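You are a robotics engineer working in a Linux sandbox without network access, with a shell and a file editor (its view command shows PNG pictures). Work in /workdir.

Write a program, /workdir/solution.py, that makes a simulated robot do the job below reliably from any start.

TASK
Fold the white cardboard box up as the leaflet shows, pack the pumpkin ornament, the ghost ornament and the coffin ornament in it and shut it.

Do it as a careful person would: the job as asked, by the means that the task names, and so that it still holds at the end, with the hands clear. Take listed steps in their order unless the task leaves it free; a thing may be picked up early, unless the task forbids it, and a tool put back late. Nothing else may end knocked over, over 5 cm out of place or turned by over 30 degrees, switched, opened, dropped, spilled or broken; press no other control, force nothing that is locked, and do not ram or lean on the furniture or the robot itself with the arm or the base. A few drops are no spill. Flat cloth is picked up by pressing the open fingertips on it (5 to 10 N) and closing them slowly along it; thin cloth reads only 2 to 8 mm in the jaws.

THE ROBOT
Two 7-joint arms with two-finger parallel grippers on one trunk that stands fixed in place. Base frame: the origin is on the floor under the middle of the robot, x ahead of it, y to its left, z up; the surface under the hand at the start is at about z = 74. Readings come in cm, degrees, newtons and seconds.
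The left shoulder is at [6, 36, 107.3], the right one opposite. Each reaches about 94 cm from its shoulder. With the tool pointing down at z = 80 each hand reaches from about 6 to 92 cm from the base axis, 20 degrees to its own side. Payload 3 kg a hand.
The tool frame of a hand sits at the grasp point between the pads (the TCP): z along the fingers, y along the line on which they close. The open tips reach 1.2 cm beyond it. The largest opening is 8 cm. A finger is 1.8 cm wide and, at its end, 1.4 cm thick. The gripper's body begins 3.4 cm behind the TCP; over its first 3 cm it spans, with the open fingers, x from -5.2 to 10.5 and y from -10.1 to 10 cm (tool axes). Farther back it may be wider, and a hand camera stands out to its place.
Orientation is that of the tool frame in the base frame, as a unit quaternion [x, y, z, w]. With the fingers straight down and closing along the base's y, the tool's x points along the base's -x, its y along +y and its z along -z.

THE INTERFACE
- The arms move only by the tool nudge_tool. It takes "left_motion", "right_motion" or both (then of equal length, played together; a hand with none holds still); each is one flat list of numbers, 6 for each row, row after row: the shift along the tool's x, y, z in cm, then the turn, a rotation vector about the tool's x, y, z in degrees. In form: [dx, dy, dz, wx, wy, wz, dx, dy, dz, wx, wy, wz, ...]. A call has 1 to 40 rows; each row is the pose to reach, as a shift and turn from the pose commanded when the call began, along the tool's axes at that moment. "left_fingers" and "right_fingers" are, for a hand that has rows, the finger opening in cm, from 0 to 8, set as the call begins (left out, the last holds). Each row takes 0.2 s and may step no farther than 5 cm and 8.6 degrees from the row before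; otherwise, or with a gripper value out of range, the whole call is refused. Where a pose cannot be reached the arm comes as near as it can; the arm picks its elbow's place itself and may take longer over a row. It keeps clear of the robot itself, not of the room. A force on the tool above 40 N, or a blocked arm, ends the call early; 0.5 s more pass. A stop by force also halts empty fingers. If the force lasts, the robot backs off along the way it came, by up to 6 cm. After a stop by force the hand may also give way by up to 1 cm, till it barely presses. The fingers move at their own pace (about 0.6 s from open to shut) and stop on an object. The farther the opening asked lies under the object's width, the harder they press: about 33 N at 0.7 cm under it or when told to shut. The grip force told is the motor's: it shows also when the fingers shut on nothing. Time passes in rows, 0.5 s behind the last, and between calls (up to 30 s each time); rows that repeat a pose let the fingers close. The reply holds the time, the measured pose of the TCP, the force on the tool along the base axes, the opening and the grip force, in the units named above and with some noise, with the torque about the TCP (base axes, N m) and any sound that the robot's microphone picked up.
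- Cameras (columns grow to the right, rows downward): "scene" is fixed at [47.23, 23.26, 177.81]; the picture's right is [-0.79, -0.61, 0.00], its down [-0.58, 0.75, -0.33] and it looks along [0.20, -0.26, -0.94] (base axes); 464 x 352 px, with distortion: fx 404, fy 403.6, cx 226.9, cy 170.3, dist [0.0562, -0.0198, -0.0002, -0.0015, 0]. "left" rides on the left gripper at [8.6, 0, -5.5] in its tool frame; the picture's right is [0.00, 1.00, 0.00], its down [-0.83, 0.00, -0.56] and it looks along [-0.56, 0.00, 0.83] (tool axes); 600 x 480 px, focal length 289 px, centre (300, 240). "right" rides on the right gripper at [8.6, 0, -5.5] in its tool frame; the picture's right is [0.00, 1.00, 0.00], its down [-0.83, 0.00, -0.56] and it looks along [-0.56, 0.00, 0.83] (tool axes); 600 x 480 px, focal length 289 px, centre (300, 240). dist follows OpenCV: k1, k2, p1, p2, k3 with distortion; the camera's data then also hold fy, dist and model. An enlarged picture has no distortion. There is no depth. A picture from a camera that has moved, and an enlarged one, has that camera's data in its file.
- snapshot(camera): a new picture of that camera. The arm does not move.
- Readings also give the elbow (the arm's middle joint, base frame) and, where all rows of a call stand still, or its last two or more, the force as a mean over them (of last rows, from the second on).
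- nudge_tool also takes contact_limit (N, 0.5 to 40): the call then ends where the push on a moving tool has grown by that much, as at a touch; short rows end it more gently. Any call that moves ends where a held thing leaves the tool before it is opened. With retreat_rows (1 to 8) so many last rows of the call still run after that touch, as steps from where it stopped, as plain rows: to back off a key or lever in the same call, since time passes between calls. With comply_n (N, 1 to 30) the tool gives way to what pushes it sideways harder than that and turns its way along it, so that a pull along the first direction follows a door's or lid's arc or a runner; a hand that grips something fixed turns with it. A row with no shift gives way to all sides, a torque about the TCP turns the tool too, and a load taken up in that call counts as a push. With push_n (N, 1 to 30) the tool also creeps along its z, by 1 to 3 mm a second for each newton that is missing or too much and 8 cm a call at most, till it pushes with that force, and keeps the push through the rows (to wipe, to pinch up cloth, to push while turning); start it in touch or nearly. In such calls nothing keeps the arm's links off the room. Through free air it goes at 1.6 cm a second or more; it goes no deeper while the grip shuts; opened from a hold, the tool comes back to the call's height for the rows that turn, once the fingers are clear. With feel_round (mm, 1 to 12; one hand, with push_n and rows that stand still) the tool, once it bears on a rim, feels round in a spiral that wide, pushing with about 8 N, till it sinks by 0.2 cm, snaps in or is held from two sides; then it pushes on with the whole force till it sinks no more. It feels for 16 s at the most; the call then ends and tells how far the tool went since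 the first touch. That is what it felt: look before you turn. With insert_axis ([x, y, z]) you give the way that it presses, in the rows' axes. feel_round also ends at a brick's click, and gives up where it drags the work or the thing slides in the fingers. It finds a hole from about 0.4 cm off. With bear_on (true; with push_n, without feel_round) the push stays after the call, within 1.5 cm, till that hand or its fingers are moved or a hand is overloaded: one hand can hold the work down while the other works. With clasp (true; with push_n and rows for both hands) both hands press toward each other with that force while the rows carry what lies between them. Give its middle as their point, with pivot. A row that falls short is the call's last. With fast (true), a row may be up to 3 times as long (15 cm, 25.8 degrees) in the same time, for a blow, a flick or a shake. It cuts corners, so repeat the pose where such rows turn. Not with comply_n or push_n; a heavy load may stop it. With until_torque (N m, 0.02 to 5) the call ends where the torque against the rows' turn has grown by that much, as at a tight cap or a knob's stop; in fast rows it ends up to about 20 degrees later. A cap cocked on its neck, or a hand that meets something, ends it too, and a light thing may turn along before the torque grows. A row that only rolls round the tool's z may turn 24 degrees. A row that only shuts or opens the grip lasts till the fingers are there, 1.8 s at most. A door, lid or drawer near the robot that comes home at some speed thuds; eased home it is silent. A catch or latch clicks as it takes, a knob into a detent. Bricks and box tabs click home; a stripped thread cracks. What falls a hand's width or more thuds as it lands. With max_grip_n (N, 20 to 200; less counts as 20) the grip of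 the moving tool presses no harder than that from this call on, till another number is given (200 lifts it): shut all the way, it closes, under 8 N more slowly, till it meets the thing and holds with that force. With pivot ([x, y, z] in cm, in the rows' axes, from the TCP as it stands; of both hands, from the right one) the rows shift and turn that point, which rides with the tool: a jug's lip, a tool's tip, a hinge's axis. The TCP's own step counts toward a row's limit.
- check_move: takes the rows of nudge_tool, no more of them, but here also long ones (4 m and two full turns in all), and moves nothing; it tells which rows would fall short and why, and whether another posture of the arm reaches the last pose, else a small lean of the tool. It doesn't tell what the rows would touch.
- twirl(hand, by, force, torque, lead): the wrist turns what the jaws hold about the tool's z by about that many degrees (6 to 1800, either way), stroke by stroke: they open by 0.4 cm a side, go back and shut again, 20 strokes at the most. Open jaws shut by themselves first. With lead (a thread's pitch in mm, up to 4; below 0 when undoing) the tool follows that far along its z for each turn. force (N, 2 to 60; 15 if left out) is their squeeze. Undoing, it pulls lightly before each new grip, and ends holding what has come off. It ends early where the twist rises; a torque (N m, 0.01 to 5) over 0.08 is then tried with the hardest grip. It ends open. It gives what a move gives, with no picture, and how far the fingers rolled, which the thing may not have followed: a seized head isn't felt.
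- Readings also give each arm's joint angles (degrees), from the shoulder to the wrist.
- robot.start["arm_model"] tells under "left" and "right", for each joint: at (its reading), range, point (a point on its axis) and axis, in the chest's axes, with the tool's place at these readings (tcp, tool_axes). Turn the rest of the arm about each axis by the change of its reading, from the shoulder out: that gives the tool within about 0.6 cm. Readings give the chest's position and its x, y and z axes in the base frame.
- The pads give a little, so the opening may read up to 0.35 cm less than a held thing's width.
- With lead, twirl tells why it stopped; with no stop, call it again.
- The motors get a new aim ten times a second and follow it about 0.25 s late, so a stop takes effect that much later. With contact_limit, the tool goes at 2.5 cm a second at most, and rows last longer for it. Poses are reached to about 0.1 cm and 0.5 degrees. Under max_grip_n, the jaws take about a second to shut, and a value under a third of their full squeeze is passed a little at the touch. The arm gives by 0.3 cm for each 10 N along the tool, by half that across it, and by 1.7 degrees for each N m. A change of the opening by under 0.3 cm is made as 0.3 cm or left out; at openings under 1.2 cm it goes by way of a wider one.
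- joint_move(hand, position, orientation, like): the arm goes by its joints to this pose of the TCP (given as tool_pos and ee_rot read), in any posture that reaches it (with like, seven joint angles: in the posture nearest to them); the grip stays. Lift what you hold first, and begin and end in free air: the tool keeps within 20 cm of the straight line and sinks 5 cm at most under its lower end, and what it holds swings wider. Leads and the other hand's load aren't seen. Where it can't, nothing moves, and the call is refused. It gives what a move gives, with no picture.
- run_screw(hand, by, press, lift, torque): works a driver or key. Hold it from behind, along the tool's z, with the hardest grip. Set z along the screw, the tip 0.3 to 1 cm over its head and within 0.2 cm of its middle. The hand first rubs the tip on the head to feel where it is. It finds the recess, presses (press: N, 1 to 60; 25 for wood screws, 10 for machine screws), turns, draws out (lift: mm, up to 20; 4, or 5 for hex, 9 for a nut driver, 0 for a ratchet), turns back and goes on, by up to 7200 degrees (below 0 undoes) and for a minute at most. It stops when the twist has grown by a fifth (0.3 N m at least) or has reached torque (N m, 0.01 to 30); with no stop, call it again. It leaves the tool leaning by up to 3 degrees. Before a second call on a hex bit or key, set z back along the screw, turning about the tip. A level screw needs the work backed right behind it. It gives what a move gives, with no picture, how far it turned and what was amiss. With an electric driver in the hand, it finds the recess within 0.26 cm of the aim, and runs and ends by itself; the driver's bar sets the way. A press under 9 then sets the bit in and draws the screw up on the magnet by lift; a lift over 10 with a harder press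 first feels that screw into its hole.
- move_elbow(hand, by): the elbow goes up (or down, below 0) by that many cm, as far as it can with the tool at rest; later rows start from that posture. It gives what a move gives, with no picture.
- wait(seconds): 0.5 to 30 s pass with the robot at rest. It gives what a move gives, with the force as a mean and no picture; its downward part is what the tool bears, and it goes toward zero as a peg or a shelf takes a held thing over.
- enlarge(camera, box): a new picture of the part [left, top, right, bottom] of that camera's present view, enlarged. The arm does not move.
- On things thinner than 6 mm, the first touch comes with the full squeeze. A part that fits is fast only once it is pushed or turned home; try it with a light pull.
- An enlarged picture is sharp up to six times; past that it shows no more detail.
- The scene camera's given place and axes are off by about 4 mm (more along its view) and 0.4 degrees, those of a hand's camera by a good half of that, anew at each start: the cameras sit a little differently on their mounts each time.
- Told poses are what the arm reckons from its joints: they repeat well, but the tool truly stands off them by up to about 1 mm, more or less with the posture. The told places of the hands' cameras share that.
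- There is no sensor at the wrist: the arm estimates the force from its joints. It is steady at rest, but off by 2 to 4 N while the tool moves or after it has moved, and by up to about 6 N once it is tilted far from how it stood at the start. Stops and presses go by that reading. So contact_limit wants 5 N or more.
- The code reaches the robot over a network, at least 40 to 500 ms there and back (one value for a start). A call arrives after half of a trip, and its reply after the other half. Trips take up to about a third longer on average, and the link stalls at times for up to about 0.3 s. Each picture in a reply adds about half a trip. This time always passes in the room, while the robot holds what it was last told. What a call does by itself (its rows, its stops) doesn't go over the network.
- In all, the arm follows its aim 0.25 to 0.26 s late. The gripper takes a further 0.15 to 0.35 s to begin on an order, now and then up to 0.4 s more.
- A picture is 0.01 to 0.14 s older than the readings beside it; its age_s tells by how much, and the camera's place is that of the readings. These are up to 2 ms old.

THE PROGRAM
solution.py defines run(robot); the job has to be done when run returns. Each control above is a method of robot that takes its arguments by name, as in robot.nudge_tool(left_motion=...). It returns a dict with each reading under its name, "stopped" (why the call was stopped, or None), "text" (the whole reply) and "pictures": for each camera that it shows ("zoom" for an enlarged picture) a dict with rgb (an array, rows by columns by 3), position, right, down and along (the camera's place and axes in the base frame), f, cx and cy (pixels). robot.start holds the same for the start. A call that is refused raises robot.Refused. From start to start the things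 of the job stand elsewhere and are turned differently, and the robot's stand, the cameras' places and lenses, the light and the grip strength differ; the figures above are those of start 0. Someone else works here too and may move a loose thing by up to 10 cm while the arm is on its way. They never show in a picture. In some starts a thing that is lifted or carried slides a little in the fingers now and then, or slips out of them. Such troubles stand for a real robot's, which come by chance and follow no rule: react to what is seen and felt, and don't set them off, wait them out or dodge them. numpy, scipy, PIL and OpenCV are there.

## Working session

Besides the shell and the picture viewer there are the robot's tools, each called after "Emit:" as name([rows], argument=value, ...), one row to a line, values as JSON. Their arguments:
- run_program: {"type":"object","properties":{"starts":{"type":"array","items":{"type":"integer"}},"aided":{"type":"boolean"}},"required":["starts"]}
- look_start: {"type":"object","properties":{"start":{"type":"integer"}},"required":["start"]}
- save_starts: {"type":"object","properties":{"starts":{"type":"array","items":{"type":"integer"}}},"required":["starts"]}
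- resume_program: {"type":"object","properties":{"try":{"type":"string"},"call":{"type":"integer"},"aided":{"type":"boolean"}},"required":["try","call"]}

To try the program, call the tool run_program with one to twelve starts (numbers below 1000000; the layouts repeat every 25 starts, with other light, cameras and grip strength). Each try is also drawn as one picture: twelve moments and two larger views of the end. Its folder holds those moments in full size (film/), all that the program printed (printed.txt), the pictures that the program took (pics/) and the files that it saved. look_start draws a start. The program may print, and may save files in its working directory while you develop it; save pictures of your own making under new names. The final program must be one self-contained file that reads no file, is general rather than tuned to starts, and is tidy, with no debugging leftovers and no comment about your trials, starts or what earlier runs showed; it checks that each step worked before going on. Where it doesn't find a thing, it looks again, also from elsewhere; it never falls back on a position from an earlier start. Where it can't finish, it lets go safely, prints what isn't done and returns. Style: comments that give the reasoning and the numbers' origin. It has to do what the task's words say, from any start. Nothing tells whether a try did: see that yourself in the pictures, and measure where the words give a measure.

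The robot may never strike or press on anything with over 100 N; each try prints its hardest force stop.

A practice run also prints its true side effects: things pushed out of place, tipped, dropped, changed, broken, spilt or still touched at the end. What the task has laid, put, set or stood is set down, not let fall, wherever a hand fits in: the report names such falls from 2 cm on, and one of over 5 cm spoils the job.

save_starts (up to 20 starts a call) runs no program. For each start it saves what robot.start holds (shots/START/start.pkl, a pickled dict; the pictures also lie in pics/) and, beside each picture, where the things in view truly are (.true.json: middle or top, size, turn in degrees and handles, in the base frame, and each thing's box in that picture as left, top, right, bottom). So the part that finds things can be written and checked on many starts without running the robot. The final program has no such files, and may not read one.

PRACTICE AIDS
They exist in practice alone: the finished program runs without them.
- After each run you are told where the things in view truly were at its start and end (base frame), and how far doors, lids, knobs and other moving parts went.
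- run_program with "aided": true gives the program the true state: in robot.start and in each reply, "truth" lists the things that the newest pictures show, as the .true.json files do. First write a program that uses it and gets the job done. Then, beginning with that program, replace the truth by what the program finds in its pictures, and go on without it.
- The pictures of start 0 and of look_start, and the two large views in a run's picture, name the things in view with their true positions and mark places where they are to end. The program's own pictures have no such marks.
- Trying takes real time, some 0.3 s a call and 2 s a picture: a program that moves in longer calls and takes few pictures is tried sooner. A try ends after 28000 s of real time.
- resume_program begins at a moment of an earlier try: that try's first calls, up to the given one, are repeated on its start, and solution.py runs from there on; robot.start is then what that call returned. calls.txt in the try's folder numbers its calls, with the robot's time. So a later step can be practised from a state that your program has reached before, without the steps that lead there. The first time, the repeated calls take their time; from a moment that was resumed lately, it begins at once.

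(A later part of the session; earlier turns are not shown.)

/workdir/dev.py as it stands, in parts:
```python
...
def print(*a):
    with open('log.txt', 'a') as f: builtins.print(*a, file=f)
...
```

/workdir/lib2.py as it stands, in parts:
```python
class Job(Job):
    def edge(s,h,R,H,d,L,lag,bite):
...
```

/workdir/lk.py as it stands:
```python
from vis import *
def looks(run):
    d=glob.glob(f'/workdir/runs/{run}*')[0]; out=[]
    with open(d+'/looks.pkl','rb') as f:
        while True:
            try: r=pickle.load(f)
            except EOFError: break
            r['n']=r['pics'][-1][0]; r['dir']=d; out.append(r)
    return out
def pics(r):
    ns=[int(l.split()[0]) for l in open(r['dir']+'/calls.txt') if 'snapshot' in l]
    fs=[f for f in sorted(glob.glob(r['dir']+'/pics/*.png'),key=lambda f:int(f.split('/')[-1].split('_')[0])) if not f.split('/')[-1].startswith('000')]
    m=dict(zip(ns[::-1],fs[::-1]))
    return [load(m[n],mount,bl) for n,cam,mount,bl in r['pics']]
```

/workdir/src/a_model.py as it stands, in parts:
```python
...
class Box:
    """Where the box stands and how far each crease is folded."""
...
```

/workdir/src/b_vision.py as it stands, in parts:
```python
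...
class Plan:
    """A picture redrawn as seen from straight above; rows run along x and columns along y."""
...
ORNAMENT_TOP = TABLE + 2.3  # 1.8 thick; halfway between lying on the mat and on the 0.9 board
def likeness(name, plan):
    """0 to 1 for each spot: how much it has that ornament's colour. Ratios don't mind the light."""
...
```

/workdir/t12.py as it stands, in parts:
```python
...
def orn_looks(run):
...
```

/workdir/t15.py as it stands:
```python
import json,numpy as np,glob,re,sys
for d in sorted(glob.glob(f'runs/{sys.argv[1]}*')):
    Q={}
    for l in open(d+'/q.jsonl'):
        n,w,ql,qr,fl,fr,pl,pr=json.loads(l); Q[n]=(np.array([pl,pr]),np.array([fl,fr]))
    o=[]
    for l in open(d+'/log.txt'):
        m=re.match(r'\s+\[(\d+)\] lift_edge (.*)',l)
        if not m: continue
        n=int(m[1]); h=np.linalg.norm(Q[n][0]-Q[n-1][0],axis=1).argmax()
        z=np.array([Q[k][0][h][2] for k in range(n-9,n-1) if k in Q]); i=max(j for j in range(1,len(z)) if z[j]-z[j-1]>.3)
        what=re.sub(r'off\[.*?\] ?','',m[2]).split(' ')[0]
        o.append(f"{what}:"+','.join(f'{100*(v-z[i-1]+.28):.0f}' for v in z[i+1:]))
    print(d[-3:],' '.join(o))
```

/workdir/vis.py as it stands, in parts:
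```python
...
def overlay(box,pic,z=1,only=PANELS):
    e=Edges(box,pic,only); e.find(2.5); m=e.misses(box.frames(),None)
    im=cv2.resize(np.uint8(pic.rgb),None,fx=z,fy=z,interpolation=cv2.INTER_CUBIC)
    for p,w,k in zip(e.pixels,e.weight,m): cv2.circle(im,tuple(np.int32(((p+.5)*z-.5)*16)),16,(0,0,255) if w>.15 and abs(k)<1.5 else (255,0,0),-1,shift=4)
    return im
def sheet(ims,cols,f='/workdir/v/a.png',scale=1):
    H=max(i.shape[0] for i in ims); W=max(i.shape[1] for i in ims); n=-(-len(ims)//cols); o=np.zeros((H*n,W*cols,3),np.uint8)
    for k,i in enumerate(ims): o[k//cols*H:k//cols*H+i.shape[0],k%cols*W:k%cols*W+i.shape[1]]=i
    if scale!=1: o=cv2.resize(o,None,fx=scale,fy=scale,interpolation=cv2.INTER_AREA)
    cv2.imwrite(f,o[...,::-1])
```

```bash
cd /workdir; python3 rep.py 055 | cut -c1-165 | grep -v "^   at measure"
```

```text
## 104 | DONE end [545] t1022 box(59,18,-180) FW=89 BW=88 lid=94 flap=86 fw=95 nw=90
   [257] look l s0.74 (61.0,17.9,-179) e[-0.04 -0.1 0.51] FW=90/90 WT=88/75 IW=91/104
   [377] ghost s0.45 [ 68.67 -20.5 ] -82 [68.5, -20.4, 75.8] -80.0 0
## 106 | DONE end [542] t1188 box(59,18,-180) FW=89 BW=88 lid=94 flap=86 fw=93 nw=90
   [255] look l s0.75 (61.4,18.6,-180) e[ 0.06 -0.01 0.5 ] FW=90/90 WT=88/77 IW=91/102
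   [503] look r s0.70 (59.1,18.3,-180) e[ 0.13 -0.05 0.1 ] BW=21/22
## 107 | end [307] t625 box(18,53,1) FW=52 BW=0 lid=-0 flap=0 fw=0 nw=0
   [255] look l s0.00 (61.1,16.9,-180) e[ -6.57 -7.24 -73.56] FW=78/88 WT=88/68 IW=91/95
   Trying to lock the front wall: the box is not where it should be
   [261] heard: thud
   [281] look l s0.20 (57.8,13.1,-180) e[ 40.22 -39.88 179.1 ] FS=90/82 FW=0/52 WT=28/45 IW=64/57 5s
   Trying to lock the front wall: the box is not where it should be
   [307] look l s0.24 (57.8,9.8,180) e[ 40.25 -43.18 178.9 ] FS=90/82 NBE=94/90 FW=0/52 WT=25/45 IW=46/57 5s
   Trying to lock the front wall: the box is not where it should be
   dev stop
## 108 | DONE end [549] t1103 box(59,18,-180) FW=89 BW=88 lid=94 flap=86 fw=94 nw=90
   [257] look l s0.81 (61.1,19.3,-179) e[-0.11 -0.2 0.25] FW=90/90 WT=88/76 IW=91/102
   [541] look l s0.61 (58.7,18.1,-180) e[-0.44 -0.12 0.3 ] lid=93/94
## 109 | DONE end [559] t1102 box(61,16,-180) FW=89 BW=88 lid=95 flap=85 fw=94 nw=90
   [242] STOP stopped in row 2 (left hand): the held thing left the tool
   [257] look l s0.81 (61.4,19.6,-179) e[ 0.06 -0.11 0.69] FW=90/90 WT=88/77 IW=91/102
   [414] coffin s0.38 [ 80. -22.67] -202 [81.7, -21.5, 75.8] -87.0 0
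   [417] coffin s0.00 [39.28 -6.56] -90 [81.7, -21.5, 75.8] -87.0 0
   [420] coffin s0.39 [ 79.54 -19.9 ] 10 [81.7, -21.5, 75.8] -87.0 0
   [423] coffin s0.38 [ 79.5 -23.17] -190 [81.7, -21.5, 75.8] -87.0 0
   [426] coffin s0.00 [ 73.5 -43.17] -38 [81.7, -21.5, 75.8] -87.0 0
## 110 | end [127] t269 box(74,14,155) FW=0 BW=-0 lid=0 flap=-0 fw=0 nw=0
   [58] lift_edge NS=3
   [62] bend_inward NS=5
   Trying to raise the sides: the near side did not stay bent
   at expect < raise_side < raise_sides {'l': array([38.04, 41.35, 99.97]), 'r': array([ 38.02, -41.41, 99.97])}
   [101] look l s0.32 (68.1,11.6,156) e[-6.07 -2.1 1.19] NS=100/5 FS=-5/0 4s
   Trying to raise the sides: the box is not where it should be
   [127] look l s0.27 (69.9,15.6,155) e[-4.27 1.9 -0.05] NS=103/5 FS=-1/0
   Trying to raise the sides: the box is not where it should be
   dev stop
## 127 | DONE end [541] t1203 box(59,21,-180) FW=89 BW=88 lid=94 flap=86 fw=95 nw=90
   [87] look l s0.95 (61.1,20.9,-180) e[ 0.08 -0.28 0.03]
   [254] look l s0.72 (61.4,20.6,180) e[ 0.2 -0.14 -0.32] FW=90/90 WT=88/73 IW=91/106
   [533] look l s0.69 (58.6,20.5,179) e[-0.4 -0.1 -0.56] lid=93/94
## 128 | end [386] t758 box(64,24,-180) FW=89 BW=-0 lid=0 flap=0 fw=95 nw=95
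   [255] look l s0.75 (61.3,19.9,-180) e[-0.24 -0.17 0.08] FW=90/90 WT=88/72 IW=91/106
   [332] look r s0.00 (63.7,23.9,-180) e[-0.06 -0.1 0.02] fw=95/95 nw=95/95
   Trying to fold the flap and the wings: the box is not where it should be
   [360] look l s0.51 (63.5,23.6,-180) e[-0.18 -0.43 0.32] fw=97/95 nw=94/95 flap=81/0 4s
   Trying to fold the flap and the wings: the box is not where it should be
   [386] look l s0.34 (63.4,22.1,-180) e[-0.27 -1.95 0.28] fw=97/95 nw=84/95 flap=83/0 4s
   Trying to fold the flap and the wings: the box is not where it should be
   dev stop
## 130 | end [306] t612 box(36,39,98) FW=87 BW=-0 lid=-0 flap=0 fw=0 nw=0
   [254] look l s0.00 (61.3,9.8,-180) e[ -6.74 -7.95 -72.87] FW=78/89 WT=88/63 IW=91/102
   Trying to lock the front wall: the box is not where it should be
   [259] heard: thud, thud
   [280] look l s0.21 (57.8,8.6,-180) e[ 21.94 -30.43 82.14] FW=22/87 WT=2/56 IW=68/88
   Trying to lock the front wall: the box is not where it should be
   [306] look l s0.22 (57.8,7.5,-180) e[ 21.95 -31.54 82.14] FW=23/87 WT=3/56 IW=66/88
   Trying to lock the front wall: the box is not where it should be
   dev stop
## 138 | end [420] t825 box(64,0,0) FW=89 BW=-0 lid=0 flap=0 fw=0 nw=95
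   Trying to raise the sides: the near side did not stay bent
   at expect < raise_side < raise_sides off[0.2 0.1] {'l': array([38. , 41.4 , 99.99]), 'r': array([ 38.01, -41.4 , 100.03])}
   [314] look r s0.77 (60.8,10.0,0) e[-0.31 -0.15 -0.72] FW=90/90 WT=88/75 IW=91/104
   [336] look r s0.93 (63.6,0.4,-0) e[-0.29 -0.14 -0.3 ]
   Trying to fold the flap and the wings: the far wing did not stay bent
   at expect < fold_lid_panels {'l': array([64.12, 33.46, 94.51]), 'r': array([63.78, 17.83, 75.71])}
   [420] look l s0.39 (63.7,4.0,-0) e[-0.06 3.46 -0.14] fw=0/0 nw=96/95 flap=96/0
   Trying to fold the flap and the wings: the box is not where it should be
   dev stop
## 145 | end [386] t935 box(63,-3,0) FW=89 BW=-0 lid=0 flap=0 fw=0 nw=96
   [37] right hand would fall short: row 1, 2 (row 1: the arm is stretched; short by 6.1 cm and 6.0 degrees; no clear posture reaches the last pose from here)
   [254] look r s0.88 (61.3,9.1,1) e[ 0.15 -0.16 0. ] FW=90/90 WT=88/76 IW=91/103
   Trying to fold the flap and the wings: the far wing did not stay bent
   at expect < fold_lid_panels {'l': array([63.3 , 29.96, 94.54]), 'r': array([63.48, 14.27, 75.77])}
   [360] look l s0.29 (63.4,-0.6,-0) e[ 0.02 2.47 -0.19] fw=83/0 nw=86/96 flap=99/0
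   Trying to fold the flap and the wings: the box is not where it should be
   [386] look l s0.30 (63.4,-0.7,-1) e[ 0.01 2.4 -0.74] fw=85/0 nw=84/96 flap=96/0 4s
   Trying to fold the flap and the wings: the box is not where it should be
   dev stop
## 147 | end [307] t678 box(63,-23,120) FW=86 BW=-0 lid=0 flap=0 fw=0 nw=0
   [255] look r s0.00 (60.9,9.0,2) e[-7. 8.21 77.51] FW=81/89 WT=88/64 IW=91/100
   Trying to lock the front wall: the box is not where it should be
   [264] heard: thud, thud, thud
   [281] look l s0.23 (57.8,-3.5,0) e[ -4.97 19.21 -119.95] FW=27/86 WT=0/56 IW=75/84 4s
   Trying to lock the front wall: the box is not where it should be
   [307] look l s0.18 (57.8,-14.4,0) e[ -4.96 8.27 -119.96] NS=92/88 FS=79/88 FW=41/86 WT=72/56 IW=101/84 5s
   Trying to lock the front wall: the box is not where it should be
   dev stop
```

```bash
cd /workdir; for s in 130 107 147 104 108; do echo == $s; grep -A3 "raise_front_wall" runs/055_start$s/log.txt | head -3 | cut -c1-150; done; sed -n 244,254p runs/055_start130/calls.txt | cut -c1-200; python3 - <<'E'
import json
for s in (130,104):
  for l in open(f'/workdir/runs/055_start{s}/q.jsonl'):
    n,w,ql,qr,fl,fr,pl,pr=json.loads(l)
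    if 240<=n<=253 and 'wall' in w[-1]+w[1]: print(s,n,w[1],pl,fl)
E
```

```text
== 130
  [234] raise_front_wall FW=51 WT=32 IW=3
  [243] roll_front_wall FW=89 WT=74 IW=92 FS=88 NS=88
  [254] look l s0.00 (61.3,9.8,-180) e[ -6.74  -7.95 -72.87] FW=78/89 WT=88/63 IW=91/102
== 107
  [236] raise_front_wall FW=51 WT=32 IW=3
  [245] roll_front_wall FW=89 WT=76 IW=90
  [255] look l s0.00 (61.1,16.9,-180) e[ -6.57  -7.24 -73.56] FW=78/88 WT=88/68 IW=91/95
== 147
  [235] raise_front_wall off[0.1 0.2] FW=51 WT=32 IW=3
  [244] roll_front_wall off[0.1 0.2] FW=88 WT=75 IW=90 FS=89 NS=89 NFE=90
  [255] look r s0.00 (60.9,9.0,2) e[-7.    8.21 77.51] FW=81/89 WT=88/64 IW=91/100
== 104
  [236] raise_front_wall FW=51 WT=32
  [245] roll_front_wall FW=89 WT=94 IW=66
  [257] look l s0.74 (61.0,17.9,-179) e[-0.04 -0.1   0.51] FW=90/90 WT=88/75 IW=91/104
== 108
  [236] raise_front_wall FW=51 WT=33
  [245] roll_front_wall off[0.1 0.2] FW=89 WT=95 IW=65 NS=90 NFE=90
  [257] look l s0.81 (61.1,19.3,-179) e[-0.11 -0.2   0.25] FW=90/90 WT=88/76 IW=91/102
244 513.2 s nudge_tool
245 515.7 s nudge_tool
246 517.5 s nudge_tool
247 519.8 s nudge_tool
248 521.0 s nudge_tool
249 522.6 s nudge_tool
250 525.0 s nudge_tool
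251 526.6 s nudge_tool
252 529.6 s nudge_tool
253 530.8 s wait
254 530.9 s snapshot
130 240 roll_front_wall [56.31, 17.06, 77.9] [0.4, 0.4, 5.6]
130 241 roll_front_wall [56.31, 16.76, 76.49] [-0.3, 0.8, 4.1]
130 242 roll_front_wall [56.29, 17.13, 76.4] [-1.9, 0.5, 3.0]
130 243 roll_front_wall [56.32, 17.1, 76.39] [0.0, 0.7, 0.5]
104 240 roll_front_wall [55.91, 25.44, 78.68] [-1.3, -1.6, 6.3]
104 241 roll_front_wall [55.91, 25.43, 78.25] [-0.5, -2.1, 6.0]
104 242 roll_front_wall [55.92, 25.45, 77.99] [-0.9, -1.2, 7.5]
104 243 roll_front_wall [55.91, 25.12, 76.6] [-0.6, -0.8, 6.1]
104 244 roll_front_wall [55.91, 25.45, 76.55] [0.2, -3.3, 4.1]
104 245 roll_front_wall [55.93, 25.52, 76.56] [-1.5, -2.3, 5.7]
```

```bash
cd /workdir
python3 t15.py 055 | cut -c1-200; cat > qq.py <<'E'
import json,sys,glob
d=glob.glob(f'/workdir/runs/{sys.argv[1]}*')[0]; a,b=map(int,sys.argv[2:4]); prev=None
for l in open(d+'/q.jsonl'):
    n,w,ql,qr,fl,fr,pl,pr=json.loads(l)
    if a<=n<=b: print(n,w[-1][:9],'L',*pl,'|',*[round(x) for x in fl],' R',*pr,'|',*[round(x) for x in fr],*([' q',*map(round,ql),'|',*map(round,qr)] if len(sys.argv)>4 else []))
E
python3 qq.py 055_start110 52 58; grep -n lift_edge runs/055_start145/log.txt runs/055_start138/log.txt | cut -d: -f3- | tr '\n' ' '
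```

```text
104 NS=16:12,6,2,3 FS=18:8,3,17 WT=11:9,7,10 fw=18:3,10,24 nw=15:11,3,5 flap=17:10,3,5,5
106 NS=17:7,3,8 FS=18:11,3,11,19 WT=10:6,4,6 fw=18:6,12,16,29 nw=17:7,6,7 flap=18:7,4,8
107 NS=16:7,10,5 FS=18:13,5,21,24,24 WT=11:9,2,5
108 NS=16:10,3,9,9 FS=18:11,7,16,24 WT=11:7,5,3 fw=18:13,12,25,25 nw=16:9,14,10 flap=16:11,8,9,8
109 NS=17:7,7,10,10 FS=18:14,1,18 WT=11:7,10,7 fw=18:-1,1,11,22 nw=16:2,5,10 flap=16:2,3,4,4
110 NS=3:4,13,14
127 NS=17:3,8,6,6 FS=19:12,3,26 WT=11:6,8,6 fw=18:8,9,24 nw=16:3,11,13 flap=17:4,11,9,8
128 NS=16:10,9,8 FS=18:16,-1,13 WT=11:7,1,4 fw=18:10,7,19 nw=16:10,2,5
130 NS=17:4,14,12 FS=18:11,6,13,21 WT=10:7,7,5
138 NS=16:14,-0,5,3 FS=19:7,6,30 WT=10:9,2,9,8 nw=15:7,14,8
145 NS=17:10,3,8,8 FS=18:5,10,19 WT=8:4,9,3,2 nw=17:10,6,-2
147 NS=16:6,13,10 FS=18:11,7,22 WT=10:7,8,9
52 bend_inwa L 61.42 12.33 75.81 | 0 0 4  R 69.15 2.76 75.8 | 1 0 26
53 bend_inwa L 57.96 13.81 76.38 | 0 0 -1  R 69.15 2.76 75.8 | 0 -1 26
54 bend_inwa L 58.0 13.81 75.57 | -1 1 1  R 69.15 2.76 75.8 | 0 0 26
55 bend_inwa L 58.18 13.74 75.66 | -2 1 0  R 69.15 2.76 75.8 | 1 -1 26
56 bend_inwa L 58.84 13.45 75.67 | -10 5 2  R 69.15 2.76 75.8 | 1 -1 25
57 bend_inwa L 60.42 12.73 78.91 | -1 0 -1  R 69.16 2.75 75.82 | 1 -1 26
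58 bend_inwa L 56.83 14.36 78.99 | 0 0 -2  R 69.16 2.75 75.82 | 1 0 25
  [60] lift_edge off[0.2 0.2] NS=17   [113] lift_edge FS=18   [227] lift_edge off[-0.   0.3] WT=8   [323] lift_edge nw=17   [60] lift_edge off[ 0.3 -0. ] NS=16   [173] lift_edge FS=19   [287] lift_edge off[0.3 0.3] WT=10   [383] lift_edge nw=15 
```

```bash
cd /workdir; python3 qq.py 055_start145 298 312 | cut -d'R' -f1; python3 qq.py 055_start145 303 303 q; echo; python3 qq.py 055_start138 360 370| cut -d'R' -f1; echo; python3 qq.py 055_start138 52 62 | cut -d'R' -f1; echo;  python3 qq.py 055_start138 115 120 | cut -d'R' -f1;  sed -n 1,12p runs/055_start138/log.txt | cut -c1-100
```

```text
298 bend_inwa L 73.17 19.82 75.82 | -2 0 6  
299 bend_inwa L 76.8 19.84 76.28 | -2 0 0  
300 bend_inwa L 76.8 19.84 75.57 | -3 0 2  
301 bend_inwa L 76.68 19.81 75.69 | -2 0 1  
302 bend_inwa L 75.86 19.79 75.8 | 8 -2 1  
303 bend_inwa L 75.85 19.79 75.8 | 9 -3 0  
304 bend_inwa L 74.38 19.85 78.33 | -2 0 -3  
305 bend_inwa L 78.0 19.86 78.37 | -3 -1 1  
306 bend_inwa L 76.03 19.89 75.78 | -2 0 1  
307 bend_inwa L 69.17 19.84 76.36 | -1 0 1  
309 bend_inwa L 73.9 19.81 80.55 | -1 1 0  
310 fold_wing L 74.29 28.02 80.51 | -1 2 0  
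311 fold_wing L 52.25 27.94 80.49 | -1 -1 0  
312 fold_wing L 52.3 27.93 80.47 | -1 -1 0  
303 bend_inwa L 75.85 19.79 75.8 | 9 -3 0  R 63.35 14.34 75.77 | -4 1 27  q -2 56 13 84 33 42 70 | 37 58 2 81 64 31 74

360 bend_inwa L 77.52 23.19 75.59 | 2 2 1  
361 bend_inwa L 77.29 23.22 75.56 | 0 2 0  
362 bend_inwa L 76.5 23.19 75.71 | 7 -1 -1  
363 bend_inwa L 76.47 23.19 75.73 | 10 -2 0  
364 bend_inwa L 75.0 23.26 78.2 | 2 -1 -2  
365 bend_inwa L 78.69 23.22 78.32 | 0 -1 1  
366 bend_inwa L 76.72 23.2 75.81 | 0 -2 -2  
367 bend_inwa L 69.83 23.29 76.38 | -1 1 0  
369 bend_inwa L 74.5 23.25 80.52 | 1 -1 0  
370 fold_wing L 75.01 31.32 80.49 | -1 -1 1  

52 bend_inwa L 60.5 0.49 75.78 | -1 2 5  
53 bend_inwa L 60.5 0.5 75.77 | -1 2 9  
54 bend_inwa L 56.89 0.47 76.4 | 1 0 0  
55 bend_inwa L 56.84 0.49 75.63 | 0 1 2  
56 bend_inwa L 57.04 0.47 75.49 | 0 0 2  
57 bend_inwa L 57.96 0.46 75.54 | -4 0 -1  
58 bend_inwa L 58.04 0.46 75.52 | -10 1 0  
59 bend_inwa L 59.42 0.49 78.73 | -9 1 0  
60 bend_inwa L 55.66 0.48 78.98 | 2 1 1  
61 bend_inwa L 57.68 0.55 75.76 | 0 0 1  
62 bend_inwa L 65.82 0.53 77.64 | 0 1 4  

116 bend_inwa L 55.73 0.4 89.98 | 0 1 0  
117 bend_inwa L 55.76 0.43 78.47 | 0 0 0  
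118 bend_inwa L 57.8 0.41 75.74 | 0 0 -1  
119 bend_inwa L 65.98 0.4 78.14 | -5 2 10  
  [36] look l s0.95 (71.5,7.2,0) e[-0.16  0.02 -0.74]
== [36] raise_sides[] t56 strip[-12.75  42.25]
  [45] press lag[0.34 0.17 1.45] F27 off[ 0.2 -0. ]
  [48] look l s1.00 (71.6,7.2,0) e[-0.13  0.04 -0.65]
  [60] lift_edge off[ 0.3 -0. ] NS=16
  [64] bend_inward off[ 0.3 -0. ]
  [69] look l s1.00 (71.7,7.1,0) e[-0.24 -0.08  0.07] NS=16/16
Trying to raise the sides: the near side did not stay bent
   at expect < raise_side < raise_sides off[0.2 0.1] {'l': array([38.  , 41.4 , 99.99]), 'r': array(
  [103] look l s0.95 (71.7,7.1,0) e[-0.22 -0.05  0.06] NS=17/16 FS=0/-0
== [103] raise_sides[] t178 strip[-12.75  42.25]
  [112] press lag[0.37 0.13 1.36] F26 off[0.2 0.1]
```

```bash
cd /workdir; cat > t18.py <<'E'
from t12 import *
r=[r for r in looks('055_start128') if r['n']==332][0]; x,y,yaw,A=r['true']; ims=[overlay(Box(x,y,yaw,A),pics(r)[0])[:320]]
S=json.loads(open('runs/055_start104/state.jsonl').readline()); tint=np.array(S['tint']); print(tint)
n,name,s,c,yaw,p=orn_looks('055_start104')[0]
pl=Plan(p,(c[0]-13,c[0]+13),(c[1]-12,c[1]+12),ORNAMENT_TOP,12,tint); print(pl.rgb[150,140],pl.rgb[100,140],pl.rgb[205,140])
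ims.append(np.hstack([np.uint8(np.clip(pl.rgb,0,255)),np.uint8(255*likeness(name,pl))[...,None].repeat(3,2)])); sheet(ims,2)
E
python3 t18.py
```

```text
[1.11 1.   0.89]
[228.55 252.75 268.09] [220.79 190.09 146.1 ] [221.49 196.32 156.23]
```

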